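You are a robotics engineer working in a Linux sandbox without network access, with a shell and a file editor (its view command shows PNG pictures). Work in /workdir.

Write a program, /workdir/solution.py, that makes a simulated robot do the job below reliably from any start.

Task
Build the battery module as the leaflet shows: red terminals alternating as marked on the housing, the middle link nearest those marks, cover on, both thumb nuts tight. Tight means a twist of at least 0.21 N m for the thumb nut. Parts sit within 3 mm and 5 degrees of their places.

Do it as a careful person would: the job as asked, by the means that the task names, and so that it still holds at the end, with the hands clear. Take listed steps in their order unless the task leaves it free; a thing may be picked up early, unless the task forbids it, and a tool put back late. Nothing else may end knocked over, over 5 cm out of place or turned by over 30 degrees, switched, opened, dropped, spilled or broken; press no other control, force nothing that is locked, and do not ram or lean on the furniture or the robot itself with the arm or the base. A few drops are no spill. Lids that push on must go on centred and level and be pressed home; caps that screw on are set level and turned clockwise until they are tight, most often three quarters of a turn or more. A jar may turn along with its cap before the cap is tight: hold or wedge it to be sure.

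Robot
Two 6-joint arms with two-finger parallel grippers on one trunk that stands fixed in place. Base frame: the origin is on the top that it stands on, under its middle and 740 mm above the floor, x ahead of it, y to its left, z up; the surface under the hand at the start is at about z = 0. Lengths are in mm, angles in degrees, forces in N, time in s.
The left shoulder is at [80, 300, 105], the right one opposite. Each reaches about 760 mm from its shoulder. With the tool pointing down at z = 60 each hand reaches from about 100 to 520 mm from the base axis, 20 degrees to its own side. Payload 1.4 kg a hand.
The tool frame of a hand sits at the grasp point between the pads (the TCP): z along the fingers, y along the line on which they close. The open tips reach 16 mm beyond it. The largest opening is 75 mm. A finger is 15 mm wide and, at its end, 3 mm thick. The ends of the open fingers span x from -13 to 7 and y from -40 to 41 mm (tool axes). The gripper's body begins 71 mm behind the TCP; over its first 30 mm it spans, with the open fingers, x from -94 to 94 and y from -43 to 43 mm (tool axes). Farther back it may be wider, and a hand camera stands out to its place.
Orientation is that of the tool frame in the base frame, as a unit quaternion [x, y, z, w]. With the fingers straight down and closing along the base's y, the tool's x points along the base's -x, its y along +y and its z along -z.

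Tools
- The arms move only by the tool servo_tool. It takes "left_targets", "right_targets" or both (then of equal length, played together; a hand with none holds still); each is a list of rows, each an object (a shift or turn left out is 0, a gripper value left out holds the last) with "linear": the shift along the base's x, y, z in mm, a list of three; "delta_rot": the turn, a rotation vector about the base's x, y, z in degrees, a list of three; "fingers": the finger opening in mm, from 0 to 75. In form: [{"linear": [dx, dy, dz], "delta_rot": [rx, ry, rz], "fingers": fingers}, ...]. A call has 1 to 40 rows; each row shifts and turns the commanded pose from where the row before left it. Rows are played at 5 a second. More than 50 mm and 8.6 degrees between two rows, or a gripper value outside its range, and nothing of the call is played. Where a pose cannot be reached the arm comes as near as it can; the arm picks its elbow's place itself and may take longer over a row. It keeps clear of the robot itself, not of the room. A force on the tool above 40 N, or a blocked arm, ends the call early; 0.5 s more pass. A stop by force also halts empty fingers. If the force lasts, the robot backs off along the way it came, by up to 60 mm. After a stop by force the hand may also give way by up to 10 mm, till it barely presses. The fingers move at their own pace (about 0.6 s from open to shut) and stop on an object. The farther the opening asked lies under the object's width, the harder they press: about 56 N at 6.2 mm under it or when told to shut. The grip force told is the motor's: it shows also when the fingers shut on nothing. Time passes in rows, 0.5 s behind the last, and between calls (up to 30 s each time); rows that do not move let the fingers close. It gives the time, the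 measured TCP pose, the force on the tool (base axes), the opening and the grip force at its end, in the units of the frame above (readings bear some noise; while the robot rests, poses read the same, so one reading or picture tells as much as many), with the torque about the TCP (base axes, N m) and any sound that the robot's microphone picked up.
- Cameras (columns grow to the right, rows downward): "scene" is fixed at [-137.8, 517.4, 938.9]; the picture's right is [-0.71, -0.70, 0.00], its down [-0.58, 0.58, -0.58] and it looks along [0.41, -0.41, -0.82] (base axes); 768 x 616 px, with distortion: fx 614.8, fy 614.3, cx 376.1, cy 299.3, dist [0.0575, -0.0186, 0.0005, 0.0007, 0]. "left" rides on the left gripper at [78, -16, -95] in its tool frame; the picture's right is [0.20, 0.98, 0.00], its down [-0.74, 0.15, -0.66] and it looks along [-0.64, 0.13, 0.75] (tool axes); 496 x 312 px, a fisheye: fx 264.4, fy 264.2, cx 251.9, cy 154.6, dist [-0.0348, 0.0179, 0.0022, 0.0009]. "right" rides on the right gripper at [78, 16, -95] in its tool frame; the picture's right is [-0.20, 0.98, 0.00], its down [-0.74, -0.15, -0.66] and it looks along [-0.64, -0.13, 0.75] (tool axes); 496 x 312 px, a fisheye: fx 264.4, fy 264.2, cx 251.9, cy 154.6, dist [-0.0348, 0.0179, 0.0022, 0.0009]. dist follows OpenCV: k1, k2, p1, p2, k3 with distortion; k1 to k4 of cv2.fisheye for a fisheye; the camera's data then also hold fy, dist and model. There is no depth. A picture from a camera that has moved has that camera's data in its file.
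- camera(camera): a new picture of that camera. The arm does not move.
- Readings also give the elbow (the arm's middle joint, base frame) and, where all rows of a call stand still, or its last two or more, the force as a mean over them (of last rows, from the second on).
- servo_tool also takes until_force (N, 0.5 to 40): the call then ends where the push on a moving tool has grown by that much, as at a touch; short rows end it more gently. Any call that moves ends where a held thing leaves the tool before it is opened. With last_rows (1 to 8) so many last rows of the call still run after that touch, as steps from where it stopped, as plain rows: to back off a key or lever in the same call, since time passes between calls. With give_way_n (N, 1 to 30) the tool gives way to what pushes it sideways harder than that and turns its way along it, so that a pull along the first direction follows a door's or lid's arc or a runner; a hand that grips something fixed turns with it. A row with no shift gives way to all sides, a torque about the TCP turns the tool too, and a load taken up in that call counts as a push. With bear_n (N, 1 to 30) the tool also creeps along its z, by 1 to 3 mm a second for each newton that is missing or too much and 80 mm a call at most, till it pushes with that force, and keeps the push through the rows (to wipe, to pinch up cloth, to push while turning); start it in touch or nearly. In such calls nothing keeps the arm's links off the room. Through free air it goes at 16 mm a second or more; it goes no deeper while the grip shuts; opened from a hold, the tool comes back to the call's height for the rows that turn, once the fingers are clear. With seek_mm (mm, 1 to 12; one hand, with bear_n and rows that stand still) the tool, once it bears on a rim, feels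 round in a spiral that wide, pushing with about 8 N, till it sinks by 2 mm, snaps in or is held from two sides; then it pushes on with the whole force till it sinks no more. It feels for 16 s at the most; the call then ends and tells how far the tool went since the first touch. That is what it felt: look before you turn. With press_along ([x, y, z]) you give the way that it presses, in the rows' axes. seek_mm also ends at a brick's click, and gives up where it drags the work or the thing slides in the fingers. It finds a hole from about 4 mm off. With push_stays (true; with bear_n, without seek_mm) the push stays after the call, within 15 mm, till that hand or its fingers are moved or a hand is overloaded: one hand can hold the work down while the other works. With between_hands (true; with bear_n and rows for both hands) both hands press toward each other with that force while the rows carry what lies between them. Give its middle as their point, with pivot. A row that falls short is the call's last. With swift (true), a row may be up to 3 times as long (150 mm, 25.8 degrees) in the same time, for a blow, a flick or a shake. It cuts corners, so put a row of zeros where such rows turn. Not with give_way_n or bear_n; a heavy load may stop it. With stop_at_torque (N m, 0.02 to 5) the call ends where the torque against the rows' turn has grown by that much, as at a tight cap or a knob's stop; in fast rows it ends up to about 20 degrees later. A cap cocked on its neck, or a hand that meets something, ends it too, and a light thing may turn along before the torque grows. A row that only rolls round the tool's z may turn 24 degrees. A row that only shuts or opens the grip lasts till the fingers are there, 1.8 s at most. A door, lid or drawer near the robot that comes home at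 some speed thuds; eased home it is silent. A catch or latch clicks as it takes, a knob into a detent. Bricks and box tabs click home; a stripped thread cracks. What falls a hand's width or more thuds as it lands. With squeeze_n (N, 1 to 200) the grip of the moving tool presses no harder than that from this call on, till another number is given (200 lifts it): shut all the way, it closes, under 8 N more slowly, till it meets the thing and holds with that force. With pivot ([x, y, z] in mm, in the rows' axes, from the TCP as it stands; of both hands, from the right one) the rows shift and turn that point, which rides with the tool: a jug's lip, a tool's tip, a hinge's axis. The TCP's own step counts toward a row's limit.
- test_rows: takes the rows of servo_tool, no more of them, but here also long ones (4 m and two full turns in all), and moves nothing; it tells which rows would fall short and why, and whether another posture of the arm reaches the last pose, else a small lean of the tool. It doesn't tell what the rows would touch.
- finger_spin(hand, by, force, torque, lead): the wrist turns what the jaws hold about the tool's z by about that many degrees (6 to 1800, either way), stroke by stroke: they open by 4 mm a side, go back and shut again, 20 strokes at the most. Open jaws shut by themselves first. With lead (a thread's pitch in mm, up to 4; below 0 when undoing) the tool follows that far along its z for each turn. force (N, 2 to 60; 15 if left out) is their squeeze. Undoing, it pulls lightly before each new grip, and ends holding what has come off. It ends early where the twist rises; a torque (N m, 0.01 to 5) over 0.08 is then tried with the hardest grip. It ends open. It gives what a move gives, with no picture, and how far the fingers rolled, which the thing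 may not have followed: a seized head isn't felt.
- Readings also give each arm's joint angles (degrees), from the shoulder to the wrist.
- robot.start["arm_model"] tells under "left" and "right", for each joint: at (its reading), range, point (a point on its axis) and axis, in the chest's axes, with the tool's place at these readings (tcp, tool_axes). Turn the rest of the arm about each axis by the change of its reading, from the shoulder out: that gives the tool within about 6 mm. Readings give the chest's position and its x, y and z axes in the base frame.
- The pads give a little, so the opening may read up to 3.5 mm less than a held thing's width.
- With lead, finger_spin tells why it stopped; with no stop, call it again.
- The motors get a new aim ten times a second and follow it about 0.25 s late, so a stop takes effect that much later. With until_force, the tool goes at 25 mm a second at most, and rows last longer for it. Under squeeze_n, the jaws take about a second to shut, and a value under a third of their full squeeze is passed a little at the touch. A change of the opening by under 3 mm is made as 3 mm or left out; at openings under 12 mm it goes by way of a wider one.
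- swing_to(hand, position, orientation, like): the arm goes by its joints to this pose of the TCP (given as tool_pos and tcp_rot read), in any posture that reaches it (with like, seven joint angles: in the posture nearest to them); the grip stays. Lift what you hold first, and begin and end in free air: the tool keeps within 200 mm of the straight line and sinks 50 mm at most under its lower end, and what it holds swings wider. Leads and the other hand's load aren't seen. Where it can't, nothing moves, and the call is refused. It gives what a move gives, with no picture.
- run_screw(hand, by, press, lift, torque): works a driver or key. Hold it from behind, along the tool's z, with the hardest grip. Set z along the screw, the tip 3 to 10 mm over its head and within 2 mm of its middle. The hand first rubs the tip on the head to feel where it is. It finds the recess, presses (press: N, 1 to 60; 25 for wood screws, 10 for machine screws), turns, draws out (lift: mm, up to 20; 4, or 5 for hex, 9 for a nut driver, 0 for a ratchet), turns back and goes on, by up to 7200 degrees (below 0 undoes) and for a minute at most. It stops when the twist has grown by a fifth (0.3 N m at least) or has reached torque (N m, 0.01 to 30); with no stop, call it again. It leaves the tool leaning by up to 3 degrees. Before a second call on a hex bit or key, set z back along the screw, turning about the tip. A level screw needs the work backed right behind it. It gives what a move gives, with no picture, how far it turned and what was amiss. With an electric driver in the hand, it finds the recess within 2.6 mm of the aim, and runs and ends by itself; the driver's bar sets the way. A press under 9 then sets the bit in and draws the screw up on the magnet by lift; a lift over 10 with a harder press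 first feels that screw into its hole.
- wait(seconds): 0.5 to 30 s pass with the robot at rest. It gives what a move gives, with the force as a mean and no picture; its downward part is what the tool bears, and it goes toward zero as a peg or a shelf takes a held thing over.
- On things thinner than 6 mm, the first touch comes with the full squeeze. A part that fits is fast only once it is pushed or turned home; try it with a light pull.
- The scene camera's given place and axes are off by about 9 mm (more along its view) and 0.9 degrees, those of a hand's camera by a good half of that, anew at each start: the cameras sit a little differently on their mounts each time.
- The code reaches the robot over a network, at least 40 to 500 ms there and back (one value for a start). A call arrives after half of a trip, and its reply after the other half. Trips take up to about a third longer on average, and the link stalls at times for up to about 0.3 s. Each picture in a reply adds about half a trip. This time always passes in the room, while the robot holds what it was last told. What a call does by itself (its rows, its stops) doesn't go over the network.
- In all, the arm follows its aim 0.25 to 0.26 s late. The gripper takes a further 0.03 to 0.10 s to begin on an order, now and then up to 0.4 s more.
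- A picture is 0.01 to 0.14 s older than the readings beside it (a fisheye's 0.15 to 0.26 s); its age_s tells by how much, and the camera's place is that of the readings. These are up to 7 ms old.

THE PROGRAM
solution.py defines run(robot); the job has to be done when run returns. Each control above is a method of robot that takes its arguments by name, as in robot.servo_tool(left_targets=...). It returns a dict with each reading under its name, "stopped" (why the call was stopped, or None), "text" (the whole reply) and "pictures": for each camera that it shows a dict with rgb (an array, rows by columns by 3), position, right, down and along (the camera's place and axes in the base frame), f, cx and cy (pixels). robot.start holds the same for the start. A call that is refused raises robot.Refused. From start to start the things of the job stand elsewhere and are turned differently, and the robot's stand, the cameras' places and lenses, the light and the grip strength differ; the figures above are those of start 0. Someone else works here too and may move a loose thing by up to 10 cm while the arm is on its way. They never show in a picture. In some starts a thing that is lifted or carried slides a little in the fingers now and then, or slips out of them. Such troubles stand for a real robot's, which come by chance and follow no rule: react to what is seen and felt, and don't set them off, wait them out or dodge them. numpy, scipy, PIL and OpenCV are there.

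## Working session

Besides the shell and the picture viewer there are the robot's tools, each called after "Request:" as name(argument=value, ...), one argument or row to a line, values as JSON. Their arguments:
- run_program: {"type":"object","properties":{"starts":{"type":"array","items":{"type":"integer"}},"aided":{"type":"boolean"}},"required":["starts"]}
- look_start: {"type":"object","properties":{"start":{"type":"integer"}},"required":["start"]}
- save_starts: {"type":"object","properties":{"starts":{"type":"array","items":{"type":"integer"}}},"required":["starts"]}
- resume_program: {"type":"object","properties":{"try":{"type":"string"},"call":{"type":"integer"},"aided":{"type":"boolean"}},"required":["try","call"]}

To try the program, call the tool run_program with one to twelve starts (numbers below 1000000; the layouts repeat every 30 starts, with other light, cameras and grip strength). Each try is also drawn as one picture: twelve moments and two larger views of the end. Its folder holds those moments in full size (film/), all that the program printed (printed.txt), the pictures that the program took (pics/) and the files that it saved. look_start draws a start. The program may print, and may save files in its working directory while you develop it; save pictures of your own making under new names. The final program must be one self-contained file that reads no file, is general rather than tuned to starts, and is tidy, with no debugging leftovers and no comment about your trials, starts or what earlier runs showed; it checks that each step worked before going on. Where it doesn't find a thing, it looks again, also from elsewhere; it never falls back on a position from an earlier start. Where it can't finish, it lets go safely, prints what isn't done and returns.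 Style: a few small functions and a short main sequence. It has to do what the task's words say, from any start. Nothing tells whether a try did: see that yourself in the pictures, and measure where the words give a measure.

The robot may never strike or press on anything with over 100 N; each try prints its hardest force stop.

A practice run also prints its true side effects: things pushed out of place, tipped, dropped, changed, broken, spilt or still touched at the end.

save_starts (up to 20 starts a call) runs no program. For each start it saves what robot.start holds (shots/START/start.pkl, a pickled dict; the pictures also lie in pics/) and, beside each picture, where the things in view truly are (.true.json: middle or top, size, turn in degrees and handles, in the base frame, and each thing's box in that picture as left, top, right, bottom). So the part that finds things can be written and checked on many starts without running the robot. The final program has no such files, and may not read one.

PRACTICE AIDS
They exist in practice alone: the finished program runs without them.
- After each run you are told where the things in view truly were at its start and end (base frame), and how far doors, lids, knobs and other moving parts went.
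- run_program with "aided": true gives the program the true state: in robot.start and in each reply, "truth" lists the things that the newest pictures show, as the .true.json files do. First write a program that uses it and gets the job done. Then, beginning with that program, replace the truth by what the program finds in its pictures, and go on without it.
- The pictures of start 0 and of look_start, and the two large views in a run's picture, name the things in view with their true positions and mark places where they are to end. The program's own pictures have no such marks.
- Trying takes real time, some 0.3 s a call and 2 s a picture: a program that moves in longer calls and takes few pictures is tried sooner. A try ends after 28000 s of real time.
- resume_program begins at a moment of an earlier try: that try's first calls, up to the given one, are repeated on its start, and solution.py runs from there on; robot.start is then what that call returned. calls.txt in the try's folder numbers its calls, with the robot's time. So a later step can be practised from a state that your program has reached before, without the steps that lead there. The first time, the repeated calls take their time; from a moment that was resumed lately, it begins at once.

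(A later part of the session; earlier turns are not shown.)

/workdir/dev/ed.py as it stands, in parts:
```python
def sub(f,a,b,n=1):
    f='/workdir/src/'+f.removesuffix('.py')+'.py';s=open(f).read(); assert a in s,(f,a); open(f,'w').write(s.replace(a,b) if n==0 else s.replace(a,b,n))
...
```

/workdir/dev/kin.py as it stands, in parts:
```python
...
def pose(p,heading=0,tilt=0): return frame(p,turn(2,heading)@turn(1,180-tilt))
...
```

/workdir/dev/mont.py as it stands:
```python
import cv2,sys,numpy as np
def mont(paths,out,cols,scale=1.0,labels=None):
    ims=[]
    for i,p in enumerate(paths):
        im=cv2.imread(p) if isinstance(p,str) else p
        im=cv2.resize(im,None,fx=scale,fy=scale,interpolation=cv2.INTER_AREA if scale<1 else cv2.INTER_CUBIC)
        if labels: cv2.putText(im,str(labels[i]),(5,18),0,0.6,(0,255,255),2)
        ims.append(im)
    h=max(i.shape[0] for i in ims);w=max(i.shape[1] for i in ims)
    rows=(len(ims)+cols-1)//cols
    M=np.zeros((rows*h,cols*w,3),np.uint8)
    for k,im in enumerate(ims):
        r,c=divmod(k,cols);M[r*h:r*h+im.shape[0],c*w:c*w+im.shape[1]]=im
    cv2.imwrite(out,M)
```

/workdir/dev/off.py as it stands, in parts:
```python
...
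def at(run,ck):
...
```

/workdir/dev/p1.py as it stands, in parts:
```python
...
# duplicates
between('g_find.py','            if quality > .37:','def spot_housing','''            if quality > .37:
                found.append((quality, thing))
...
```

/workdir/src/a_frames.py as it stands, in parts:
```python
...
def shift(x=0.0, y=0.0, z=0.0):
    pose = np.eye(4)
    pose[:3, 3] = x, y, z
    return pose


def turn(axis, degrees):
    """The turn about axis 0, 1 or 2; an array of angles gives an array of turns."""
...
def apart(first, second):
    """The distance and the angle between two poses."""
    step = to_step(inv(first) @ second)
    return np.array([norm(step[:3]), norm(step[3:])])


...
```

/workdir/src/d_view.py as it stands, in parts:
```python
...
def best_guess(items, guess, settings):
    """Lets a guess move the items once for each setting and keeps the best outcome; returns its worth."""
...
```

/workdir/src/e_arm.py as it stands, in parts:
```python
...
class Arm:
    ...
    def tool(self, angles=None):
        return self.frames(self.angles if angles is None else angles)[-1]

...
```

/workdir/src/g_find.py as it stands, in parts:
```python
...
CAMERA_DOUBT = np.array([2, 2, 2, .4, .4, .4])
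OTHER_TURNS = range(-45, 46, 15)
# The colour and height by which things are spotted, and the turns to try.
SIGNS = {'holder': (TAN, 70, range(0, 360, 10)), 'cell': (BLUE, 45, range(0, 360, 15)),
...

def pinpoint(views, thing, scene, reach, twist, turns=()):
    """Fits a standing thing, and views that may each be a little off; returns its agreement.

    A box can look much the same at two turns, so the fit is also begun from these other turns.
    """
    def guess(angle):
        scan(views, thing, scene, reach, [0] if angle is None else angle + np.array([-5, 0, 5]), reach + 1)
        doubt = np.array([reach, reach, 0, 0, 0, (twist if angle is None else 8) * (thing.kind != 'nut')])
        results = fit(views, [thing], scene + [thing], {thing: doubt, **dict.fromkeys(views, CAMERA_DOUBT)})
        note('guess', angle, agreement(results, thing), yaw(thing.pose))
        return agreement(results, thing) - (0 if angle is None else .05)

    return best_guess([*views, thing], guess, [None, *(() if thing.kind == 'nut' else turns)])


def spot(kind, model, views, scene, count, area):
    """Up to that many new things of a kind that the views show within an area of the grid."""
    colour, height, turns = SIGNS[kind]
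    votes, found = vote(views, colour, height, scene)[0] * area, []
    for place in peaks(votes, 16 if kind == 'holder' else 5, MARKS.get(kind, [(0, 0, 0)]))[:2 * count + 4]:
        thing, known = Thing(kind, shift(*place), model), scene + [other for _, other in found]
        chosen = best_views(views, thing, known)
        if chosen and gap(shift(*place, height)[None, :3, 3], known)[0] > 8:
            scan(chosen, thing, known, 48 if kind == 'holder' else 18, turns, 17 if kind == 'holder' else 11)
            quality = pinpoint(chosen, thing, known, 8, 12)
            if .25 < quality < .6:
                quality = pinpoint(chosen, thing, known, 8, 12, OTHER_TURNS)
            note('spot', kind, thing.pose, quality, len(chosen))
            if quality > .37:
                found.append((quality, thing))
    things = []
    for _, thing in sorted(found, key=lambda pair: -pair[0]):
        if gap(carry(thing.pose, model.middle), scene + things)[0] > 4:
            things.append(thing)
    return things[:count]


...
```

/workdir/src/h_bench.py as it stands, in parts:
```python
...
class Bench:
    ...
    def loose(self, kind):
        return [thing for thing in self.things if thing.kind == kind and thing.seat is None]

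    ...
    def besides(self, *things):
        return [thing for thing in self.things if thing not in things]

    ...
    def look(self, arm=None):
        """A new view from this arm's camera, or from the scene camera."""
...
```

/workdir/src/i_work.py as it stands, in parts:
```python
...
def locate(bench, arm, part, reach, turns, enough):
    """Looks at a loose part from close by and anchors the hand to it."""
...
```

```bash
cd /workdir/src; cat i_work.py; cat ../dev/build.py ../dev/spy.py ../dev/x4.py ../dev/nt.sh
```

```text
# ---------------------------------------------------------------- handling parts

# How freely each part sits in the module, and in the holder.
PLAY = {'housing': np.zeros(6), 'separator': np.array([.5, 1, 0, .7, 1.5, .7]), 'cell': np.array([.7, .9, 0, .3, .3, 1]),
        'link': np.array([1, 1, 0, 0, 0, 2]), 'cover': np.array([1.2, 1.2, 0, 0, 0, .6]), 'nut': np.array([.3, .3, 1, 0, 0, 0])}


def park(bench, arm):
    """Takes a hand away from the module."""
    with contextlib.suppress(Trouble):
        bench.travel(arm, arm.solve(shift(*arm.base[:2, 3]) @ turn(2, 25 * arm.sign) @ shift(215, 0, 220) @ aim(0, 25)))


def approach(bench, arm, tool):
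    """Takes the working hand to this pose; if its way is barred, the other arm first goes aside."""
    arm.anchor()
    try:
        bench.travel(arm, arm.solve(tool))
    except Barred:
        park(bench, arm.other)
        bench.travel(arm, arm.solve(tool))


def locate(bench, arm, part, reach, turns, enough):
    """Looks at a loose part from close by and anchors the hand to it."""
    checkpoint(bench, 'loc')
    view, group = bench.look(arm), bench.group(part)
    body, others = joined(group), bench.besides(*group)
    quality = pinpoint([view], body, others, reach, 1.2, turns)
    note('locate', part.kind, quality, inv(group[0].pose) @ body.pose, inv(arm.tool() @ arm.mount) @ view.pose)
    show('loc', [view], [body], others + [body])
    if quality < enough:
        bench.lose(part)
        raise Trouble(f'the {part.kind} is no longer where it was')
    change = apart(group[0].pose, body.pose)
    move_together(group, body.pose)
    if (change > (20, 7)).any():
        raise Moved(f'the {part.kind} stands otherwise than it seemed')
    arm.anchor(view)


def pick(bench, arm, part, hold):
    """Takes a loose part and lifts it clear."""
    if clearance(arm, arm.angles[None], bench.things, hold.opening)[0][0] > 5:
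        arm.set_fingers(hold.opening)
    approach(bench, arm, grasp(hold, part.pose) @ shift(z=-hold.back))
    if abs(arm.opening - hold.opening) > 2:
        arm.set_fingers(hold.opening)
    locate(bench, arm, part, 16, OTHER_TURNS, .33)
    arm.settle(grasp(hold, part.pose) @ shift(z=-24), 3)
    locate(bench, arm, part, 8, (), .16)
    arm.settle(grasp(hold, part.pose) @ shift(z=-7), 1.5)
    arm.settle(grasp(hold, part.pose), 1.6)
    arm.set_fingers(0)
    note('gripped', arm.opening, arm.reply[arm.side + '_grasp_force'], inv(grasp(hold, part.pose)) @ arm.tool())
    if not max(hold.width - 3.8, 1.5) < arm.opening < hold.width + (.8 if hold.width > 50 else 3):
        bench.lose(part)
        raise Trouble(f'the {part.kind} is not square between the fingers')
    arm.load, arm.hold, arm.grip = part, hold, inv(hold.pose)
    arm.follow(arm.line(shift(z=lift(part.kind, hold)) @ arm.tool(), 8))
    arm.anchor()


def measure(bench, arm, part, doubt, plane, reaches):
    """Fits the module and then a part to the views from both hands; returns the part's agreement.

    The part is sought in a plane through the tool or the seat, first close by and then more widely.
    """
    def guess(reach):
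        scan(views, part, others, reach, [0], 25, plane)
        results = fit(views, module + [part], others + [part], doubts, (6, 4, 3, 2, 2))
        note('measure', part.kind, agreement(results, part), [tuple(np.round(results[v, t]).astype(int).tolist()) for v in views for t in (part, module[0])])
        return agreement(results, part) - np.max(reach) / 600

    checkpoint(bench, 'mea')
    views, others = [bench.look(arm), bench.look(arm.other)], bench.besides(part)
    module = [thing for thing in bench.module() if thing is not part]
    for thing in module:
        thing.pose = thing.seat
    doubts = {part: doubt, **{thing: PLAY[thing.kind] for thing in module}, **dict.fromkeys(views, CAMERA_DOUBT)}
    before = views[0].pose
    fit(views, module, others + [part], doubts, (10, 8, 5, 3))
    if arm.load:
        part.pose = views[0].pose @ inv(before) @ part.pose
    worth = best_guess(views + module + [part], guess, reaches)
    show('mea', views, module + [part], others + [part])
    for view in views:
        view.arm.anchor(view)
    return worth


def line_up(bench, arm, goal):
    """Brings the held part near the goal and corrects till the cameras show it there; False if they miss it.

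    Between the flat fingers a part may slide, but it can only turn about the line on which they close.
    """
    part, pinched = arm.load, inv(arm.hold.pose)
    closing = abs(arm.hold.pose[:3, 1])
    for attempt in range(4):
        arm.settle(goal @ inv(arm.grip), 1 if attempt else 2.5)
        slide = (arm.grip @ arm.hold.pose @ PINCH - PINCH)[:3, 3] * (1, 0, 1)
        part.pose = arm.tool() @ shift(*slide) @ pinched
        if measure(bench, arm, part, np.r_[3 - 2.2 * closing, .15 + closing], arm.tool() @ turn(0, 90), (4, 24)) < .27:
            return False
        arm.grip = inv(arm.tool()) @ part.pose
        miss = to_step(inv(goal) @ part.pose)
        note('miss', miss, arm.grip @ arm.hold.pose)
        if norm(miss[:2]) < 3 and norm(miss[3:]) < 2:
            break
    return True


def hover(bench, arm, goal):
    if not line_up(bench, arm, goal):
        raise Trouble(f'the {arm.load.kind} does not show in the hand')


def lower(arm, place, height):
    """Takes the held part toward that height over a place; returns the height at which it stays."""
    arm.follow(arm.line(shift(z=height) @ place @ inv(arm.grip), 4), shake=8, touching=True)
    note('lowered', height, inv(place) @ arm.load.pose, arm.force)
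    return arm.load.pose[2, 3] - place[2, 3]


def over_terminals(bench, seat):
    """A link's seat, moved to where the cells under it were last seen within their pockets."""
    ends = []
    for end in carry(seat, [(-PITCH / 2, 0, 0), (PITCH / 2, 0, 0)]):
        cell = min((thing for thing in bench.module() if thing.kind == 'cell'), key=lambda cell: norm(cell.seat[:3, 3] - end))
        ends.append(carry(cell.pose @ inv(cell.seat), end)[0])
    x, y, _ = ends[1] - ends[0]
    return shift(*np.mean(ends, axis=0)) @ turn(2, np.degrees(np.arctan2(y, x)))


def rub(arm, place, height, radii):
    """Like lower, but slides the part twice round the place, in a spiral from one radius to another."""
    circling = turn(2, np.arange(0, 721, 45))[:, :2, 0] * np.linspace(*radii, 17)[:, None]
    arm.follow(arm.solve(np.array([shift(x, y, height) @ place @ inv(arm.grip) for x, y in circling])), touching=True)
    note('rubbed', height, inv(place) @ arm.load.pose, arm.force)
    return arm.load.pose[2, 3] - place[2, 3]


def feel(bench, arm, seat):
    """Taps the held part down at spots round its seat and rubs it about; yields the spots at which it enters.

    The spots spread along the line of sight, where the part's place is least sure.
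    """
    part, height = arm.load, STAGES[arm.load.kind][-1]
    for tap in range(8):
        if tap % 2 == 0:
            hover(bench, arm, shift(z=height) @ seat)
            middle = over_terminals(bench, seat) if part.kind == 'link' else seat
        x, y, _ = carry(turn(2, 137.5 * tap), (np.sqrt(tap), 0, 0))[0]
        spot = shift(*carry(turn(2, yaw(arm.tool() @ turn(2, 90)) + 90), (1.5 * x, .7 * y, 0))[0]) @ middle
        arm.settle(shift(z=height - 3) @ spot @ inv(arm.grip), 1 if tap else .7)
        note('tap', tap, inv(seat) @ arm.load.pose, inv(seat) @ middle)
        reached = lower(arm, spot, height - 20)
        for radii in itertools.pairwise((1.5, 2.5, 3.5, 4.5, 5.5)):
            if reached > ENTERED[part.kind]:
                reached = rub(arm, spot, height - 15, radii)
        aside = (part.pose - spot)[:2, 3]
        if reached <= ENTERED[part.kind] and norm(aside) < 5.5:
            yield shift(*aside) @ spot
    raise Trouble(f'the {part.kind} does not go into its place')


def stroke(arm, place, first, last, touching=True, **options):
    """Turns the hand from one clockwise angle to another about the axis of a nut at this place."""
    angles = np.linspace(first, last, int(abs(last - first) / 7.2) + 2)
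    arm.follow(arm.solve(place @ turn(2, -angles) @ inv(arm.grip)), touching=touching, **options)


def start_thread(bench, arm, seat):
    """Sets the held nut on its stud and turns it till it resists a light pull; returns its place."""
    for spot in feel(bench, arm, seat):
        height = arm.load.pose[2, 3] - spot[2, 3]
        with contextlib.suppress(Trouble):
            stroke(arm, shift(z=height - 3) @ spot, 0, STROKE)
        turned, free = spot @ turn(2, yaw(inv(spot) @ arm.load.pose)), False
        with contextlib.suppress(Trouble):
            free = lower(arm, turned, height + 11) > height + 5
            lower(arm, turned, height + 11 * free)
        if not free:
            return shift(z=height) @ spot


def run_down(arm, place, drag, wary):
    """One stroke with a light grip; returns the twist that it took, or None if the nut resists."""
    arm.set_fingers(0, 20)
    for first, last in itertools.pairwise(np.linspace(0, STROKE, 4 if wary else 2)):
        try:
            stroke(arm, place, first, last, stop_at_torque=.13 if wary else .4)
        except Trouble as e:
            note('stop', e)
            return None
        note('part', inv(place) @ arm.load.pose, arm.twist, arm.opening)
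        if arm.twist > drag + .14 or apart(place, arm.load.pose)[0] > 7:
            return None
    return arm.twist


def turn_home(arm, place, drag):
    """One stroke with a hard grip, in small steps; returns the torque if the nut has become tight."""
    arm.set_fingers(0)
    torques = [0]
    for angle in range(0, STROKE - 2, 3):
        stroke(arm, place, angle, angle + 3)
        torques.append(arm.twist - drag)
        note('step', angle, inv(place) @ arm.load.pose, arm.twist, arm.opening)
        if torques[-1] > TIGHT and torques[-2] > TIGHT / 2:
            return torques[-1]
    return None


def tighten(arm, hold, start):
    """Runs the nut down, stroke by stroke, and turns it tight; returns whether it got tight."""
    twists = [.1]
    for count in range(1, 45):
        place = shift(z=-min(count * STROKE / 360 * THREAD, 6)) @ start
        with contextlib.suppress(Trouble):
            arm.set_fingers(hold.width + 14)
            stroke(arm, place, -yaw(inv(place) @ arm.load.pose), 0, shake=6, touching=False)
            if apart(place, arm.load.pose)[0] > 3:
                arm.settle(place @ inv(arm.grip), 2)
            note('back', inv(place) @ arm.load.pose)
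            if twists[-1] is not None:
                twists.append(run_down(arm, place, np.median(twists), wary=count > 14))
                note('stroke', count, inv(place) @ arm.load.pose, arm.twist, arm.opening)
            else:
                twists.pop()
                if torque := turn_home(arm, place, np.median(twists)):
                    print(f'Nut tightened with {torque:.2f} N m')
                    return True
        if arm.opening < 5:
            break
    return False


def let_go(arm, hold):
    """Opens the hand a little and draws it back along its fingers or, failing that, upward."""
    arm.load = None
    arm.set_fingers(hold.width + 10)
    for goal in arm.tool() @ shift(z=-hold.back), shift(z=hold.back) @ arm.tool():
        with contextlib.suppress(Trouble):
            return arm.follow(arm.line(goal, 8))


def check_seat(bench, arm, part, seat):
    """Looks whether a part that has left the hand sits in its seat; returns whether it is seen there at all."""
    for watcher in None, arm.other, arm:
        if watcher:
            with contextlib.suppress(Trouble):
                bench.face(watcher, carry(seat, part.model.skin), 130 + part.model.radius)
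        part.pose = seat
        seen = measure(bench, arm, part, np.array([2, 2, 3, 2, 2, 2]), seat @ turn(0, 90), [(0, 4), (0, 40)]) > .3
        note('placed', seen, inv(seat) @ part.pose)
        if seen and (apart(seat, part.pose) < (3, 4)).all():
            part.seat = seat
            break
    return seen


def insert(bench, arm, hold, seat):
    """Puts the held part into its seat in the module."""
    part = arm.load
    approach(bench, arm, shift(z=STAGES[part.kind][0] + SPARE) @ seat @ inv(arm.grip))
    watch(bench, arm, part, hold, seat)
    for above in STAGES[part.kind][:-1]:
        hover(bench, arm, shift(z=above) @ seat)
    if part.kind == 'nut':
        tight = tighten(arm, hold, start_thread(bench, arm, seat))
    else:
        tight = False
        lower(arm, next(feel(bench, arm, seat)), hold.drop or -3)
    let_go(arm, hold)
    if not check_seat(bench, arm, part, seat) and not tight:
        bench.lose(part)
    elif part.kind == 'nut' and (part.seat is None or not tight):
        part.seat = seat
        bench.faults.append('a nut is not tight on the cover')


def set_down(bench, arm, hold, spot):
    """Stands the held part on the bench."""
    part = arm.load
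    approach(bench, arm, shift(z=35) @ spot @ inv(arm.grip))
    watch(bench, arm, part, hold, spot)
    line_up(bench, arm, shift(z=22) @ spot)
    lower(arm, spot, -3)
    let_go(arm, hold)
    part.pose = spot


def watch(bench, arm, part, hold, goal, take=None):
    """Sends the other arm to where it sees the part arrive at the goal and is out of the way.

    With the hold to take it, the part is still to be fetched.
    """
    lined_up = shift(z=STAGES[part.kind][-1]) @ goal
    plan = [*arm.solve(stops(part.kind, hold, goal, in_module(goal))), arm.solve(lined_up @ hold.pose)]
    if take:
        first = arm.solve(stops(part.kind, take, part.pose))
        plan = [first[2], *np.linspace(first[0], plan[0], 6)[:-1], *plan]
    own = carry(lined_up, part.model.skin)
    around = np.vstack([carry(thing.pose, thing.model.skin) for thing in bench.module()])
    around = around[np.argsort(norm(around - own.mean(0), axis=1))[:len(around) // 2]] if in_module(goal) else own
    points = np.vstack([each[RANDOM.choice(len(each), 80)] for each in (own, around)])
    bench.face(arm.other, points, 130 + part.model.radius, plan)


def withdraw(bench, arm):
    """Takes the hand out of a tight place, a load upward and empty fingers backward; False if it sticks."""
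    for _ in range(6):
        if clearance(arm, arm.angles[None], bench.besides(arm.load), arm.opening, arm.load)[0][0] > 12:
            break
        start = arm.tool()
        for goal in [shift(z=20) @ start, start @ shift(z=-20)][::1 if arm.load else -1]:
            with contextlib.suppress(Trouble):
                arm.follow(arm.line(goal, 8), touching=True)
                if apart(start, arm.tool())[0] < 6:
                    return False
                break
    return True


def back_off(bench, arm, hold):
    """Frees a hand after a step that went wrong: it lifts what it still holds, or opens and draws back."""
    park(bench, arm.other)
    with contextlib.suppress(Trouble):
        arm.send([{}])
    if not (arm.load and max(hold.width - 6, 1.5) < arm.opening < hold.width + 5 and withdraw(bench, arm)):
        arm.load = None
        arm.set_fingers(min(arm.opening + 12, 75))
        withdraw(bench, arm)
    with contextlib.suppress(Trouble):
        arm.follow([arm.angles] * 2, shake=8)


def account_for(bench, move):
    """Settles what has become of a part that left the hand too soon: it is at its seat, or it is lost."""
    near = in_module(move.goal) and norm((move.part.pose - move.goal)[:2, 3]) < 20 and move.part.kind != 'nut'
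    if not (near and check_seat(bench, move.arm, move.part, move.goal)):
        bench.lose(move.part)


def carry_out(bench, move):
    """Makes a move.

    A part that is still in the hand after a mishap is offered again, then put aside, at last lowered where it is.
    """
    arm, part = move.arm, move.part
    note('MOVE', move.part.kind, move.arm.side, move.take.key, move.take.back, move.take.skew, move.take.lean, move.leave.drop, move.score, move.part.pose, move.goal)
    for attempt in range(6):
        try:
            if attempt == 0:
                watch(bench, arm, part, move.leave, move.goal, move.take)
                pick(bench, arm, part, move.take)
            if attempt > (3 if part.kind == 'separator' else 1):
                move = put_aside(bench, move)
            return (insert if in_module(move.goal) else set_down)(bench, arm, move.leave, move.goal)
        except Trouble as trouble:
            print(f'Mishap: {trouble}')
            note('MISHAP', trouble)
            part.mishaps += [] if isinstance(trouble, Moved) else [(arm, move.take.key)]
            checkpoint(bench, 'mis')
            carried = arm.load
            back_off(bench, arm, move.take)
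            if not arm.load:
                return account_for(bench, move) if carried else None
    with contextlib.suppress(Trouble):
        arm.follow(arm.line(shift(z=-part.pose[2, 3]) @ arm.tool(), 4), touching=True, until_force=10)
    let_go(arm, move.take)
    bench.lose(part)


def make_way(bench, kind):
    """Shifts parts of later steps that would be hard to take once the parts of this kind are in."""
    for later in list(SEATS)[list(SEATS).index(kind) + 1:]:
        for part in bench.loose(later):
            if move := rescue(bench, part):
                carry_out(bench, move)
                search(bench)


def assemble(bench, kind):
    """Brings all parts of a kind into their seats."""
    for _ in range(3 * len(SEATS[kind]) + 6):
        carry_out(bench, next_move(bench, kind, open_seats(bench, kind)))
        search(bench)
        checkpoint(bench)
        if not open_seats(bench, kind):
            return
    raise Trouble(f'not every {kind} gets into its place')


import glob,sys
def lib(): return ''.join(open(f).read() for f in sorted(glob.glob('/workdir/src/*.py')))
if __name__=='__main__':
    s=lib()
    for f in sys.argv[1:]: s+='\n\n'+open(f).read()
    open('/workdir/solution.py','w').write(s)
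import pickle,time,os
LOG=[];T0=time.time()
np.set_printoptions(precision=2,suppress=True,linewidth=200)
def _f(x):
    if isinstance(x,np.ndarray) and x.shape==(4,4): return str(np.round(to_step(x),1))
    if isinstance(x,tuple): return '('+','.join(map(_f,x))+')'
    if isinstance(x,(float,np.floating)): return '%.2f'%x
    return str(x)
def note(*a):
    with open('notes.txt','a') as f: print('[%d c%.0f r%.0f]'%(len(LOG)-1,next((r['clock'] for _,_,r in LOG[::-1] if 'clock' in r),0),time.time()-T0),' '.join(' '.join(map(_f,a)).replace('[ ','[ ').split()).replace('[ ','[').replace('-0. ','0 ').replace('. ',' '),file=f)
class Spy:
    def __init__(s,robot): s.r=robot;s.start=robot.start;s.Refused=robot.Refused;LOG.append(('start',{},robot.start))
    def __getattr__(s,name):
        if name.startswith('__') or name=='first': raise AttributeError(name)
        def call(**kw):
            r=getattr(s.r,name)(**kw);LOG.append((name,kw,r));return r
        return call
def save(): pickle.dump(LOG,open('log.pkl','wb'))
def checkpoint(bench,name='ck'):
    R=bench.robot;bench.robot=None
    for a in bench.arms: a.robot=None
    def pack(t): return dict(kind=t.kind,pose=t.pose,seat=t.seat)
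    d=dict(start=getattr(R,'first',LOG[0][2]),things=[pack(t) for t in bench.things],lost=[pack(t) for t in bench.lost],overview=bench.overview,area=bench.area,
      arms=[{k:getattr(a,k) for k in('errors','sightings','places','bias','command','mount','angles','opening','reading','drift','grip')}|{'hold':a.hold and tuple(a.hold)}|{'gain':a.lens.gain,'load':bench.things.index(a.load) if a.load else None} for a in bench.arms])
    pickle.dump(d,open('%s%d.pkl'%(name,len(LOG)-1),'wb'))
    if name=='ck': note('checkpoint')
    bench.robot=R
    for a in bench.arms: a.robot=R
def restore(path,robot):
    d=pickle.load(open(path,'rb'));start=robot.start
    robot.start=pickle.load(open(os.path.dirname(path)+'/log.pkl','rb'))[0][2] if 'start' not in d else d['start']
    b=Bench(robot);first=robot.start;robot.start=start;robot.first=first
    def un(x): t=Thing(x['kind'],x['pose']);t.seat=x.get('seat');t.old=x.get('placed');return t
    b.things=[un(x) for x in d['things']];b.lost=[un(x) for x in d['lost']];b.overview=d['overview'];b.area=d['area'];b.housing=b.things[0]
    b.housing.seat=b.housing.pose
    for t in b.things:
        if t.old:
            s=min((b.housing.pose@s for s in SEATS[t.kind]),key=lambda s:apart(s,t.pose)[0])
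            t.seat=t.pose=s@turn(2,180*(apart(s,t.pose)[1]>90))
    for a,x in zip(b.arms,d['arms']):
        for k,v in x.items():
            if k not in('gain','load'): setattr(a,k,v)
        if x.get('hold'): a.hold=Hold(*(x['hold'] if len(x['hold'])==9 else x['hold'][:7]+(0,)+x['hold'][7:]))
        a.load=None if x['load'] is None else b.things[x['load']]
    return b
def draw(view,things,scene=None,k=2,gamma=.7):
    im=cv2.resize((np.clip(view.image[...,::-1],0,1)**gamma*255).astype(np.uint8),None,fx=k,fy=k,interpolation=cv2.INTER_CUBIC)
    for th in things:
        o=Outline(view,th,scene or things)
        if not len(o.pixels): continue
        g,w=o.gaps(2)
        for u,t,gg,ww in zip(o.pixels,o.tangents,g,w):
            p=(u+.5)*k-.5
            cv2.line(im,tuple(((p-t*k*.7)*16).astype(int)),tuple(((p+t*k*.7)*16).astype(int)),(255,255,0) if ww>.5 and abs(gg)<1 else (255,0,255),1,cv2.LINE_AA,4)
    return im[::-1,::-1].copy() if view.fisheye else im
def show(name,views,things,scene):
    cv2.imwrite('v%03d_%s.jpg'%(len(LOG)-1,name),np.vstack([draw(v,things,scene) for v in views]),[1,92])
_run=run
def run(robot):
    try: _run(Spy(robot))
    finally:
        save();print('real',time.time()-T0)
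#!/bin/bash
# notes of a try, without the survey's lines
for d in /workdir/runs/$1*; do echo == $(basename $d); grep -v -e register -e ' spot ' -e checkpoint $d/notes.txt | grep -E "${2:-.}" | cut -c1-${3:-200}; done
```

```bash
cd /workdir/dev; cat off.py; cat t50.py; ls ../runs/027_start98 | head -50; cat kin2.py
```

```text
# offline: restore a checkpoint and feed the logged replies from there
import os,sys,pickle
import build;exec(build.lib());exec(open('/workdir/dev/spy.py').read())
from mont import mont
os.makedirs('/tmp/rp',exist_ok=True);os.chdir('/tmp/rp')
def note(*a): print(' '.join(' '.join(map(_f,a)).split()).replace('[ ','[').replace('-0. ','0 ').replace('. ',' '))
def checkpoint(*a): pass
_L={}
def at(run,ck):
    d='/workdir/runs/'+run
    if d not in _L: _L.clear();_L[d]=pickle.load(open(d+'/log.pkl','rb'))
    L=_L[d];k0=int(''.join(c for c in ck if c.isdigit()))
    class Rb:
        start=L[0][2];Refused=KeyError;k=k0
        def __getattr__(s,n):
            if n=='first' or n.startswith('__'): raise AttributeError
            def call(**kw):
                s.k+=1;assert L[s.k][0]==n,(s.k,n,L[s.k][0]);return L[s.k][2]
            return call
    LOG[:]=L[:k0+1]
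    b=restore(d+'/'+ck+'.pkl',Rb())
    for a in b.arms:
        if a.load: a.load.pose=a.tool()@a.grip
    return b
# the survey's search again, on logged views
import off,glob,sys,copy,os
from off import *
off.note=off.show=lambda *a:None
def logged(b,L,upto):
    views=[];arms=b.arms
    keep=[(a.angles,a.opening,a.load) for a in arms]
    for a in arms: a.load=None;a.anchor()
    for n,kw,r in L[:upto+1]:
        if n!='camera':
            for a in arms: a.read(r)
        else:
            a={'left':arms[0],'right':arms[1]}.get(kw['camera'])
            v=View(r['pictures'][kw['camera']],a);v.postures={e:(e.angles,e.opening) for e in arms};views.append(b.stage(v))
    return views
if __name__=='__main__':
  for run in sys.argv[1:]:
    ck=min([os.path.basename(f)[:-4] for f in glob.glob('/workdir/runs/%s/ck*.pkl'%run)],key=lambda s:int(s[2:]))
    b=at(run,ck);L=off._L['/workdir/runs/'+run];t0=time.time()
    views=logged(b,L,25)
    b.things=b.things[:4];b.lost=Bench(b.robot).lost
    Q={}
    off.note=lambda *a:Q.__setitem__(tuple(a[2][:2,3].round(3)),a[3]) if a[0]=='spot' else None
    recognise(b,views,b.area)
    T=L[0][2]['truth']+[t for l in L[:26] for t in l[2].get('truth',[])]
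    h=[t for t in T if 'housing' in t['name']][0];Hh=shift(*h['centre'][:2])@turn(2,h['yaw'])@inv(b.housing.pose)
    out=[]
    for t in b.things[4:]:
        if t.kind=='separator': continue
        p=Hh@t.pose;x=min([x for x in T if x['name'].endswith(t.kind)],key=lambda x:norm(p[:2,3]-x['centre'][:2]))
        per={'cell':360,'nut':1e-6}.get(t.kind,180);ey=(yaw(p)-x['yaw']+per/2)%per-per/2
        out.append('%s %.2f %.0f/%.0f'%(t.kind[:2],Q[tuple(t.pose[:2,3].round(3))],norm(p[:2,3]-x['centre'][:2]),ey))
    print(run,'|'.join(out),'lost',[t.kind for t in b.lost],'%.0fs'%(time.time()-t0),flush=True)
calls.txt
ck112.pkl
ck1243.pkl
ck141.pkl
ck173.pkl
ck194.pkl
ck227.pkl
ck239.pkl
ck25.pkl
ck262.pkl
ck295.pkl
ck320.pkl
ck348.pkl
ck354.pkl
ck381.pkl
ck407.pkl
ck54.pkl
ck760.pkl
ck79.pkl
film
film.png
loc115.pkl
loc117.pkl
loc143.pkl
loc146.pkl
loc178.pkl
loc180.pkl
loc198.pkl
loc201.pkl
loc231.pkl
loc242.pkl
loc245.pkl
loc265.pkl
loc270.pkl
loc29.pkl
loc298.pkl
loc300.pkl
loc32.pkl
loc323.pkl
loc326.pkl
loc356.pkl
loc359.pkl
loc384.pkl
loc388.pkl
loc410.pkl
loc412.pkl
loc58.pkl
loc61.pkl
loc763.pkl
loc766.pkl
# kinematic stand-in: the whole logic without pictures
import dv
from t16 import *
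G=dv.__dict__
def nop(*a,**k): pass
for n in('note','show','checkpoint'): G[n]=nop
ROWS=[0]
def play(s,path,**o):
    s.angles=np.array(path[-1]);ROWS[0]+=len(path);s.force=np.zeros(3)
    if s.load: s.load.pose=s.tool()@s.grip
def send(s,rows,**o):
    f=rows[0].get('fingers')
    if f is not None: s.opening=f or CUR[0].take.width
Arm.play=play;Arm.send=send;CUR=[None]
G['locate']=nop;G['measure']=lambda *a:1
G['tighten']=lambda *a:True;G['start_thread']=lambda b,a,s:lower(a,s,0)
co=carry_out
def carry(b,m):
    CUR[0]=m;OUT.append(('' if m.goal[2,3]>5 else '>')+m.part.kind[:2]+m.arm.side[0].upper());co(b,m)
G['carry_out']=carry
G['print']=lambda *a:(OUT.append('['+' '.join(map(str,a))[8:]+']'),sum(o[0]=='[' for o in OUT)>3 and (_ for _ in ()).throw(KeyboardInterrupt))
for i in map(int,sys.argv[1:]):
    t=mk(i%30);OUT=[];ROWS[0]=0;t0=time.time();G['RANDOM']=R=np.random.default_rng(i)
    class Rb: start=pickle.load(open(f'../shots/{i%30}/start.pkl','rb'))
    b=Bench(Rb);b.things=t.things;b.housing=t.housing;b.lost=[]
    for a in b.arms:
        a.angles=a.solve(shift(*a.base[:2,3])@shift(195,0,200)@aim(0,15))
        if i>=30: a.errors=R.normal(size=18)*ARM_DOUBT*.5
    for k,s in SEATS.items():
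        while len(b.loose(k))<len(s): b.things.append(Thing(k,next(free_spots(b,k,b.things))))
    try:
        for kind in SEATS: make_way(b,kind);assemble(b,kind)
        [park(b,a) for a in b.arms]
    except (Trouble,KeyboardInterrupt) as e: OUT.append('FAIL '+str(e))
    sys.stdout.write('%d %s rows %d %.0fs\n'%(i,' '.join(OUT),ROWS[0],time.time()-t0));sys.stdout.flush()
```

```bash
cd /workdir/dev; export OMP_NUM_THREADS=1 OPENBLAS_NUM_THREADS=1; cat > t51.py <<'E'
# polarity: quality of the right and the flipped cell in the close views
import off,glob,sys,re
from off import *
off.note=off.show=lambda *a:None
for run in sys.argv[1:]:
    out=[]
    for l in open('/workdir/runs/%s/notes.txt'%run):
        m=re.match(r'\[(\d+) .*MOVE (\w+) (\w+)',l)
        if m: side=m[3];first=True
        m=re.match(r'\[(\d+) .*locate cell',l)
        if m and first:
            first=False;k=int(m[1])-1
            b=at(run,'loc%d'%k);arm=b.arms[side=='right'];v=b.look(arm)
            p=min(b.loose('cell'),key=lambda c:norm(c.pose[:3,3]+(0,0,89)-(arm.tool()@shift(z=50))[:3,3]))
            s=p.pose;q=[]
            for flip in 0,180:
                p.pose=s@turn(2,flip);w=copy.copy(v);q.append(pinpoint([w],p,b.besides(p),16,1.2,OTHER_TURNS))
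            p.pose=s@turn(2,180);w=copy.copy(v);q.append(pinpoint([w],p,b.besides(p),16,1.2,[*OTHER_TURNS,180]))
            out.append('%.2f/%.2f/%.2f:%.0f'%(*q,apart(s,p.pose)[1]))
    print(run,' '.join(out),flush=True)
E
python3 t51.py 027_start98 027_start92 027_start99 027_start97 027_start110 027_start112
```

```text
027_start98 0.60/0.36/0.54:1 0.63/0.46/0.57:1 0.64/0.49/0.58:1 0.64/0.41/0.59:0 0.26/0.65/0.65:177 0.64/0.31/0.59:0 0.72/0.46/0.67:0
027_start92 0.63/0.37/0.58:0 0.71/0.55/0.65:0 0.56/0.21/0.51:0 0.58/0.44/0.53:1
027_start99 0.66/0.36/0.61:0 0.72/0.32/0.67:0 0.63/0.47/0.58:0 0.66/0.32/0.60:2 0.78/0.46/0.74:0 0.61/0.31/0.56:0
027_start97 0.66/0.37/0.58:0 0.63/0.31/0.58:0 0.66/0.37/0.61:0 0.67/0.37/0.67:12 0.75/0.50/0.70:0 0.73/0.47/0.68:1 0.65/0.36/0.61:0
027_start110 0.67/0.47/0.61:0 0.75/0.28/0.70:0 0.63/0.39/0.59:1 0.67/0.45/0.62:1 0.64/0.35/0.60:0 0.64/0.50/0.59:2
027_start112 0.70/0.40/0.65:0 0.60/0.52/0.52:142 0.64/0.46/0.59:1 0.58/0.47/0.47:166 0.61/0.45/0.45:140 0.59/0.48/0.49:13 0.56/0.53/0.53:144 0.58/0.42/0.42:138 0.75/0.43/0.70:1 0.60/0.49/0.59:1 0.59/0.37/0.37:138 0.35/0.35/0.35:129 0.62/0.62/0.62:180 0.58/0.49/0.49:147 0.61/0.61/0.61:139 0.15/0.09/0.10:0
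```

```bash
cd /workdir/dev; cat ed.py; cat > e29.py <<'E'
from ed import *
sub('g_find.py',"OTHER_TURNS = range(-45, 46, 15)\n","")
sub('g_find.py',"def pinpoint(views, thing, scene, reach, twist, turns=()):","def pinpoint(views, thing, scene, reach, twist, afresh=False):")
sub('g_find.py',"A box can look much the same at two turns, so the fit is also begun from these other turns.","A box can look much the same at other turns, and a cell the other way round; a fresh fit tries those too.")
sub('g_find.py',"    return best_guess([*views, thing], guess, [None, *(() if thing.kind == 'nut' else turns)])",
"""    turns = [*range(-45, 46, 15)] + [180] * (thing.kind == 'cell') if afresh and thing.kind != 'nut' else []
    return best_guess([*views, thing], guess, [None, *turns])""")
sub('g_find.py',"8, 12, OTHER_TURNS)","8, 12, afresh=True)")
sub('i_work.py',"def locate(bench, arm, part, reach, turns, enough):","def locate(bench, arm, part, reach, enough, afresh=False):")
sub('i_work.py',"reach, 1.2, turns)","reach, 1.2, afresh)")
sub('i_work.py',"16, OTHER_TURNS, .33)","16, .33, afresh=True)")
sub('i_work.py',"8, (), .16)","8, .16)")
E
python3 e29.py; export OMP_NUM_THREADS=1 OPENBLAS_NUM_THREADS=1; (python3 kin2.py 2 22 & python3 kin2.py 20 38; wait)
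```

```text
def sub(f,a,b,n=1):
    f='/workdir/src/'+f.removesuffix('.py')+'.py';s=open(f).read(); assert a in s,(f,a); open(f,'w').write(s.replace(a,b) if n==0 else s.replace(a,b,n))
def between(f,a,b,new):
    f='/workdir/src/'+f.removesuffix('.py')+'.py';s=open(f).read();i=s.index(a);j=s.index(b,i+1) if b else len(s);open(f,'w').write(s[:i]+new+s[j:])
20 seR seR seR ceL ceR >ceL ceL >ceR ceR liR liR liR coL nuL nuR rows 2758 132s
2 seR seR seR ceR ceR ceL ceR liR liR liL coR nuR nuL rows 2473 158s
38 seL seL seL ceL ceL >ceL ceL >ceL ceL liL liL liL coL nuL nuL rows 2861 120s
22 seR seR seR ceL ceR ceL >ceL ceR liR liR liL coR nuR nuL rows 2657 101s
```

```bash
cd /workdir/dev; python3 build.py spy.py x4.py
```

```text
(no output)
```

Request:
run_program(
  starts=[50,52,35,41,47,53],
  aided=true,
)

```text
start 50: the program ran to its end; ended at 2050 s after 674 calls; force stops 0; side effects: none; picture: runs/028_start50/film.png
truly, at the start (base frame, mm): small cell middle [13.0, 114.0, 54.0], turned 127.0 degrees; small cell middle [302.0, 73.0, 54.0], turned -164.0 degrees; small cell middle [150.0, -10.0, 54.0], turned 100.0 degrees; small cell middle [105.0, -81.0, 54.0], turned 82.0 degrees; cell separator middle [534.0, -170.0, 55.0], turned -56.0 degrees; cell link middle [358.0, -363.0, 9.0], turned -30.0 degrees; cell separator middle [557.0, -205.0, 55.0], turned -56.0 degrees; cell link middle [455.0, -340.0, 9.0], turned -15.0 degrees; cell separator middle [581.0, -240.0, 55.0], turned -56.0 degrees; cell link middle [333.0, -512.0, 9.0], turned 47.0 degrees; module cover middle [228.0, -192.0, 13.0], turned -57.0 degrees; thumb nut middle [218.0, 123.0, 8.0], turned 145.0 degrees; thumb nut middle [382.0, -304.0, 8.0],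 turned 135.0 degrees; slotted holder middle [557.0, -205.0, 17.0], turned -56.0 degrees; module housing middle [334.0, -90.0, 77.0], turned -45.0 degrees; leaflet middle [556.0, 67.0, 133.0], turned -44.0 degrees
truly, at the end (base frame, mm): small cell middle [294.0, -49.0, 70.0], turned -45.0 degrees; small cell middle [374.0, -130.0, 70.0], turned 134.0 degrees; small cell middle [321.0, -76.0, 70.0], turned 135.0 degrees; small cell middle [347.0, -103.0, 70.0], turned -45.0 degrees; cell separator middle [308.0, -63.0, 63.0], turned -45.0 degrees; cell link middle [322.0, -100.0, 123.0], turned -47.0 degrees; cell separator middle [334.0, -89.0, 63.0], turned -45.0 degrees; cell link middle [372.0, -105.0, 123.0], turned -45.0 degrees; cell separator middle [361.0, -116.0, 63.0], turned -45.0 degrees; cell link middle [318.0, -51.0, 123.0], turned 134.0 degrees; module cover middle [334.0, -89.0, 145.0], turned -45.0 degrees; thumb nut middle [262.0, -16.0, 145.0], turned 133.0 degrees; thumb nut middle [407.0, -163.0, 145.0], turned 166.0 degrees; module housing middle [334.0, -90.0, 77.0], turned -45.0 degrees; slotted holder middle [557.0, -205.0, 17.0], turned -56.0 degrees
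Nut tightened with 0.43 N m
Nut tightened with 0.47 N m
The module is built.
real 1932.802936077118

start 52: the program ran to its end; ended at 2236 s after 726 calls; force stops 0; side effects: none; picture: runs/028_start52/film.png
truly, at the start (base frame, mm): small cell middle [597.0, 337.0, 54.0], turned -147.0 degrees; small cell middle [165.0, 362.0, 54.0], turned -90.0 degrees; small cell middle [168.0, 38.0, 54.0], turned 159.0 degrees; small cell middle [274.0, 237.0, 54.0], turned -4.0 degrees; cell separator middle [452.0, -256.0, 55.0], turned -92.0 degrees; cell link middle [71.0, -77.0, 9.0], turned 112.0 degrees; cell separator middle [450.0, -298.0, 55.0], turned -92.0 degrees; cell link middle [282.0, -225.0, 9.0], turned 34.0 degrees; cell separator middle [449.0, -340.0, 55.0], turned -92.0 degrees; cell link middle [197.0, -411.0, 9.0], turned 40.0 degrees; module cover middle [256.0, -29.0, 13.0], turned -86.0 degrees; thumb nut middle [338.0, 280.0, 8.0], turned 171.0 degrees; thumb nut middle [161.0, -96.0, 8.0], turned 154.0 degrees; slotted holder middle [450.0, -298.0, 17.0], turned -92.0 degrees; leaflet middle [577.0, 45.0, 133.0], turned -86.0 degrees; module housing middle [373.0, 0.0, 77.0], turned -90.0 degrees
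truly, at the end (base frame, mm): small cell middle [373.0, -19.0, 70.0], turned -90.0 degrees; small cell middle [373.0, -57.0, 70.0], turned 90.0 degrees; small cell middle [373.0, 19.0, 70.0], turned 90.0 degrees; small cell middle [373.0, 57.0, 70.0], turned -91.0 degrees; cell separator middle [373.0, 37.0, 63.0], turned -90.0 degrees; cell link middle [390.0, 37.0, 123.0], turned -90.0 degrees; cell separator middle [373.0, -38.0, 63.0], turned -90.0 degrees; cell link middle [389.0, -38.0, 123.0], turned 90.0 degrees; cell separator middle [373.0, 0.0, 63.0], turned -90.0 degrees; cell link middle [357.0, 0.0, 123.0], turned 91.0 degrees; module cover middle [374.0, -1.0, 145.0], turned -90.0 degrees; thumb nut middle [373.0, 103.0, 145.0], turned 158.0 degrees; thumb nut middle [373.0, -103.0, 145.0], turned 158.0 degrees; slotted holder middle [450.0, -298.0, 17.0], turned -92.0 degrees
Mishap: the cell is no longer where it was
Nut tightened with 0.45 N m
Nut tightened with 0.42 N m
The module is built.
real 2073.5350432395935

start 35: the program ran to its end; ended at 1790 s after 640 calls; force stops 0; side effects: none; picture: runs/028_start35/film.png
truly, at the start (base frame, mm): small cell middle [469.0, -32.0, 54.0], turned -149.0 degrees; small cell middle [289.0, 316.0, 54.0], turned 78.0 degrees; small cell middle [593.0, 164.0, 54.0], turned 21.0 degrees; small cell middle [54.0, 118.0, 54.0], turned 18.0 degrees; cell separator middle [455.0, -308.0, 55.0], turned -76.0 degrees; cell link middle [248.0, -344.0, 9.0], turned 83.0 degrees; cell separator middle [465.0, -348.0, 55.0], turned -76.0 degrees; cell link middle [345.0, -400.0, 9.0], turned -112.0 degrees; cell separator middle [475.0, -389.0, 55.0], turned -76.0 degrees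; cell link middle [219.0, -500.0, 9.0], turned -83.0 degrees; module cover middle [242.0, -156.0, 13.0], turned 86.0 degrees; thumb nut middle [332.0, 216.0, 8.0], turned -45.0 degrees; thumb nut middle [118.0, -84.0, 8.0], turned 119.0 degrees; slotted holder middle [465.0, -348.0, 17.0], turned -76.0 degrees; module housing middle [373.0, -100.0, 77.0], turned -90.0 degrees; leaflet middle [631.0, -92.0, 133.0], turned -90.0 degrees
truly, at the end (base frame, mm): small cell middle [372.0, -119.0, 70.0], turned -90.0 degrees; small cell middle [372.0, -157.0, 70.0], turned 90.0 degrees; small cell middle [373.0, -81.0, 70.0], turned 90.0 degrees; small cell middle [372.0, -43.0, 70.0], turned -90.0 degrees; cell separator middle [372.0, -139.0, 63.0], turned -90.0 degrees; cell link middle [356.0, -101.0, 123.0], turned -89.0 degrees; cell separator middle [372.0, -100.0, 63.0], turned -90.0 degrees; cell link middle [389.0, -138.0, 123.0], turned -90.0 degrees; cell separator middle [372.0, -63.0, 63.0], turned -90.0 degrees; cell link middle [388.0, -62.0, 123.0], turned 91.0 degrees; module cover middle [372.0, -101.0, 145.0], turned 90.0 degrees; thumb nut middle [373.0, 3.0, 145.0], turned -51.0 degrees; thumb nut middle [373.0, -203.0, 145.0], turned 106.0 degrees; slotted holder middle [465.0, -348.0, 17.0], turned -76.0 degrees; module housing middle [373.0, -100.0, 77.0], turned -90.0 degrees
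Nut tightened with 0.49 N m
Nut tightened with 0.44 N m
The module is built.
real 1623.6610713005066

start 41: the program ran to its end; ended at 1835 s after 619 calls; force stops 0; side effects: none; picture: runs/028_start41/film.png
truly, at the start (base frame, mm): small cell middle [253.0, 32.0, 54.0], turned 148.0 degrees; small cell middle [534.0, 371.0, 54.0], turned -88.0 degrees; small cell middle [170.0, 40.0, 54.0], turned 82.0 degrees; small cell middle [468.0, 257.0, 54.0], turned 77.0 degrees; cell separator middle [490.0, -242.0, 55.0], turned -89.0 degrees; cell link middle [156.0, -139.0, 9.0], turned -150.0 degrees; cell separator middle [491.0, -284.0, 55.0], turned -89.0 degrees; cell link middle [366.0, -212.0, 9.0], turned -144.0 degrees; cell separator middle [492.0, -326.0, 55.0], turned -89.0 degrees; cell link middle [167.0, -254.0, 9.0], turned 125.0 degrees; module cover middle [209.0, 213.0, 13.0], turned 77.0 degrees; thumb nut middle [480.0, 5.0, 8.0], turned -100.0 degrees; thumb nut middle [222.0, -69.0, 8.0], turned 77.0 degrees; slotted holder middle [491.0, -284.0, 17.0], turned -89.0 degrees; module housing middle [373.0, 0.0, 77.0], turned -90.0 degrees; leaflet middle [646.0, -78.0, 133.0], turned -89.0 degrees
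truly, at the end (base frame, mm): small cell middle [373.0, 57.0, 70.0], turned -90.0 degrees; small cell middle [372.0, -18.0, 70.0], turned -90.0 degrees; small cell middle [373.0, -57.0, 70.0], turned 90.0 degrees; small cell middle [373.0, 20.0, 70.0], turned 90.0 degrees; cell separator middle [373.0, 38.0, 63.0], turned -90.0 degrees; cell link middle [357.0, 1.0, 123.0], turned -91.0 degrees; cell separator middle [373.0, -37.0, 63.0], turned -90.0 degrees; cell link middle [389.0, -37.0, 123.0], turned -90.0 degrees; cell separator middle [373.0, 0.0, 63.0], turned -90.0 degrees; cell link middle [389.0, 38.0, 123.0], turned 90.0 degrees; module cover middle [373.0, 0.0, 145.0], turned 90.0 degrees; thumb nut middle [373.0, 103.0, 145.0], turned -36.0 degrees; thumb nut middle [373.0, -103.0, 145.0], turned 66.0 degrees; slotted holder middle [491.0, -284.0, 17.0], turned -89.0 degrees; module housing middle [373.0, 0.0, 77.0], turned -90.0 degrees
Nut tightened with 0.52 N m
Nut tightened with 0.48 N m
The module is built.
real 1635.7552196979523

start 47: the program ran to its end; ended at 2303 s after 769 calls; force stops 0; side effects: none; picture: runs/028_start47/film.png
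truly, at the start (base frame, mm): small cell middle [547.0, 397.0, 54.0], turned -47.0 degrees; small cell middle [150.0, 446.0, 54.0], turned 128.0 degrees; small cell middle [417.0, 358.0, 54.0], turned -130.0 degrees; small cell middle [475.0, 226.0, 54.0], turned -172.0 degrees; cell separator middle [446.0, -120.0, 55.0], turned -99.0 degrees; cell link middle [175.0, -128.0, 9.0], turned 153.0 degrees; cell separator middle [439.0, -161.0, 55.0], turned -99.0 degrees; cell link middle [292.0, -202.0, 9.0], turned -4.0 degrees; cell separator middle [432.0, -203.0, 55.0], turned -99.0 degrees; cell link middle [145.0, -199.0, 9.0], turned -14.0 degrees; module cover middle [233.0, 119.0, 13.0], turned 84.0 degrees; thumb nut middle [145.0, 192.0, 8.0], turned 117.0 degrees; thumb nut middle [300.0, -116.0, 8.0], turned 128.0 degrees; slotted holder middle [439.0, -161.0, 17.0], turned -99.0 degrees; module housing middle [373.0, 100.0, 77.0], turned -90.0 degrees; leaflet middle [623.0, 129.0, 133.0], turned -89.0 degrees
truly, at the end (base frame, mm): small cell middle [372.0, 81.0, 70.0], turned -90.0 degrees; small cell middle [372.0, 119.0, 70.0], turned 90.0 degrees; small cell middle [372.0, 43.0, 70.0], turned 90.0 degrees; small cell middle [372.0, 156.0, 70.0], turned -90.0 degrees; cell separator middle [373.0, 137.0, 63.0], turned -90.0 degrees; cell link middle [388.0, 138.0, 123.0], turned -90.0 degrees; cell separator middle [372.0, 99.0, 63.0], turned -90.0 degrees; cell link middle [388.0, 62.0, 123.0], turned 91.0 degrees; cell separator middle [372.0, 61.0, 63.0], turned -90.0 degrees; cell link middle [356.0, 100.0, 123.0], turned 90.0 degrees; module cover middle [373.0, 101.0, 145.0], turned 90.0 degrees; thumb nut middle [373.0, -3.0,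 145.0], turned 100.0 degrees; thumb nut middle [373.0, 203.0, 145.0], turned -172.0 degrees; slotted holder middle [439.0, -161.0, 17.0], turned -99.0 degrees; module housing middle [373.0, 100.0, 77.0], turned -90.0 degrees
Nut tightened with 0.47 N m
Mishap: a move fell short
Mishap: a move fell short
Nut tightened with 0.44 N m
The module is built.
real 2208.377722978592

start 53: the program ran to its end; ended at 2051 s after 676 calls; force stops 0; side effects: none; picture: runs/028_start53/film.png
truly, at the start (base frame, mm): small cell middle [319.0, 476.0, 54.0], turned 28.0 degrees; small cell middle [76.0, 170.0, 54.0], turned 119.0 degrees; small cell middle [521.0, 399.0, 54.0], turned -65.0 degrees; small cell middle [498.0, 537.0, 54.0], turned 68.0 degrees; cell separator middle [449.0, -69.0, 55.0], turned -99.0 degrees; cell link middle [205.0, -103.0, 9.0], turned -89.0 degrees; cell separator middle [442.0, -110.0, 55.0], turned -99.0 degrees; cell link middle [305.0, -120.0, 9.0], turned 50.0 degrees; cell separator middle [436.0, -152.0, 55.0], turned -99.0 degrees; cell link middle [125.0, -142.0, 9.0], turned -113.0 degrees; module cover middle [238.0, 134.0, 13.0], turned -95.0 degrees; thumb nut middle [459.0, 87.0, 8.0], turned -127.0 degrees; thumb nut middle [118.0, 47.0, 8.0], turned 180.0 degrees; module housing middle [373.0, 150.0, 77.0], turned -90.0 degrees; slotted holder middle [442.0, -110.0, 17.0], turned -99.0 degrees; leaflet middle [626.0, 120.0, 133.0], turned -97.0 degrees
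truly, at the end (base frame, mm): small cell middle [373.0, 207.0, 70.0], turned -90.0 degrees; small cell middle [373.0, 94.0, 70.0], turned 90.0 degrees; small cell middle [373.0, 131.0, 70.0], turned -90.0 degrees; small cell middle [372.0, 170.0, 70.0], turned 89.0 degrees; cell separator middle [373.0, 151.0, 63.0], turned -90.0 degrees; cell link middle [356.0, 151.0, 123.0], turned -89.0 degrees; cell separator middle [373.0, 188.0, 63.0], turned -90.0 degrees; cell link middle [389.0, 189.0, 123.0], turned 89.0 degrees; cell separator middle [373.0, 112.0, 63.0], turned -90.0 degrees; cell link middle [388.0, 112.0, 123.0], turned -91.0 degrees; module cover middle [372.0, 152.0, 145.0], turned -90.0 degrees; thumb nut middle [373.0, 253.0, 145.0], turned -29.0 degrees; thumb nut middle [373.0, 47.0, 145.0], turned -125.0 degrees; module housing middle [373.0, 150.0, 77.0], turned -90.0 degrees; slotted holder middle [442.0, -110.0, 17.0], turned -99.0 degrees
Mishap: the separator stands otherwise than it seemed
Mishap: the separator stands otherwise than it seemed
Mishap: the separator stands otherwise than it seemed
Mishap: the nut is no longer where it was
Nut tightened with 0.45 N m
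Nut tightened with 0.41 N m
The module is built.
real 1991.6201367378235
```

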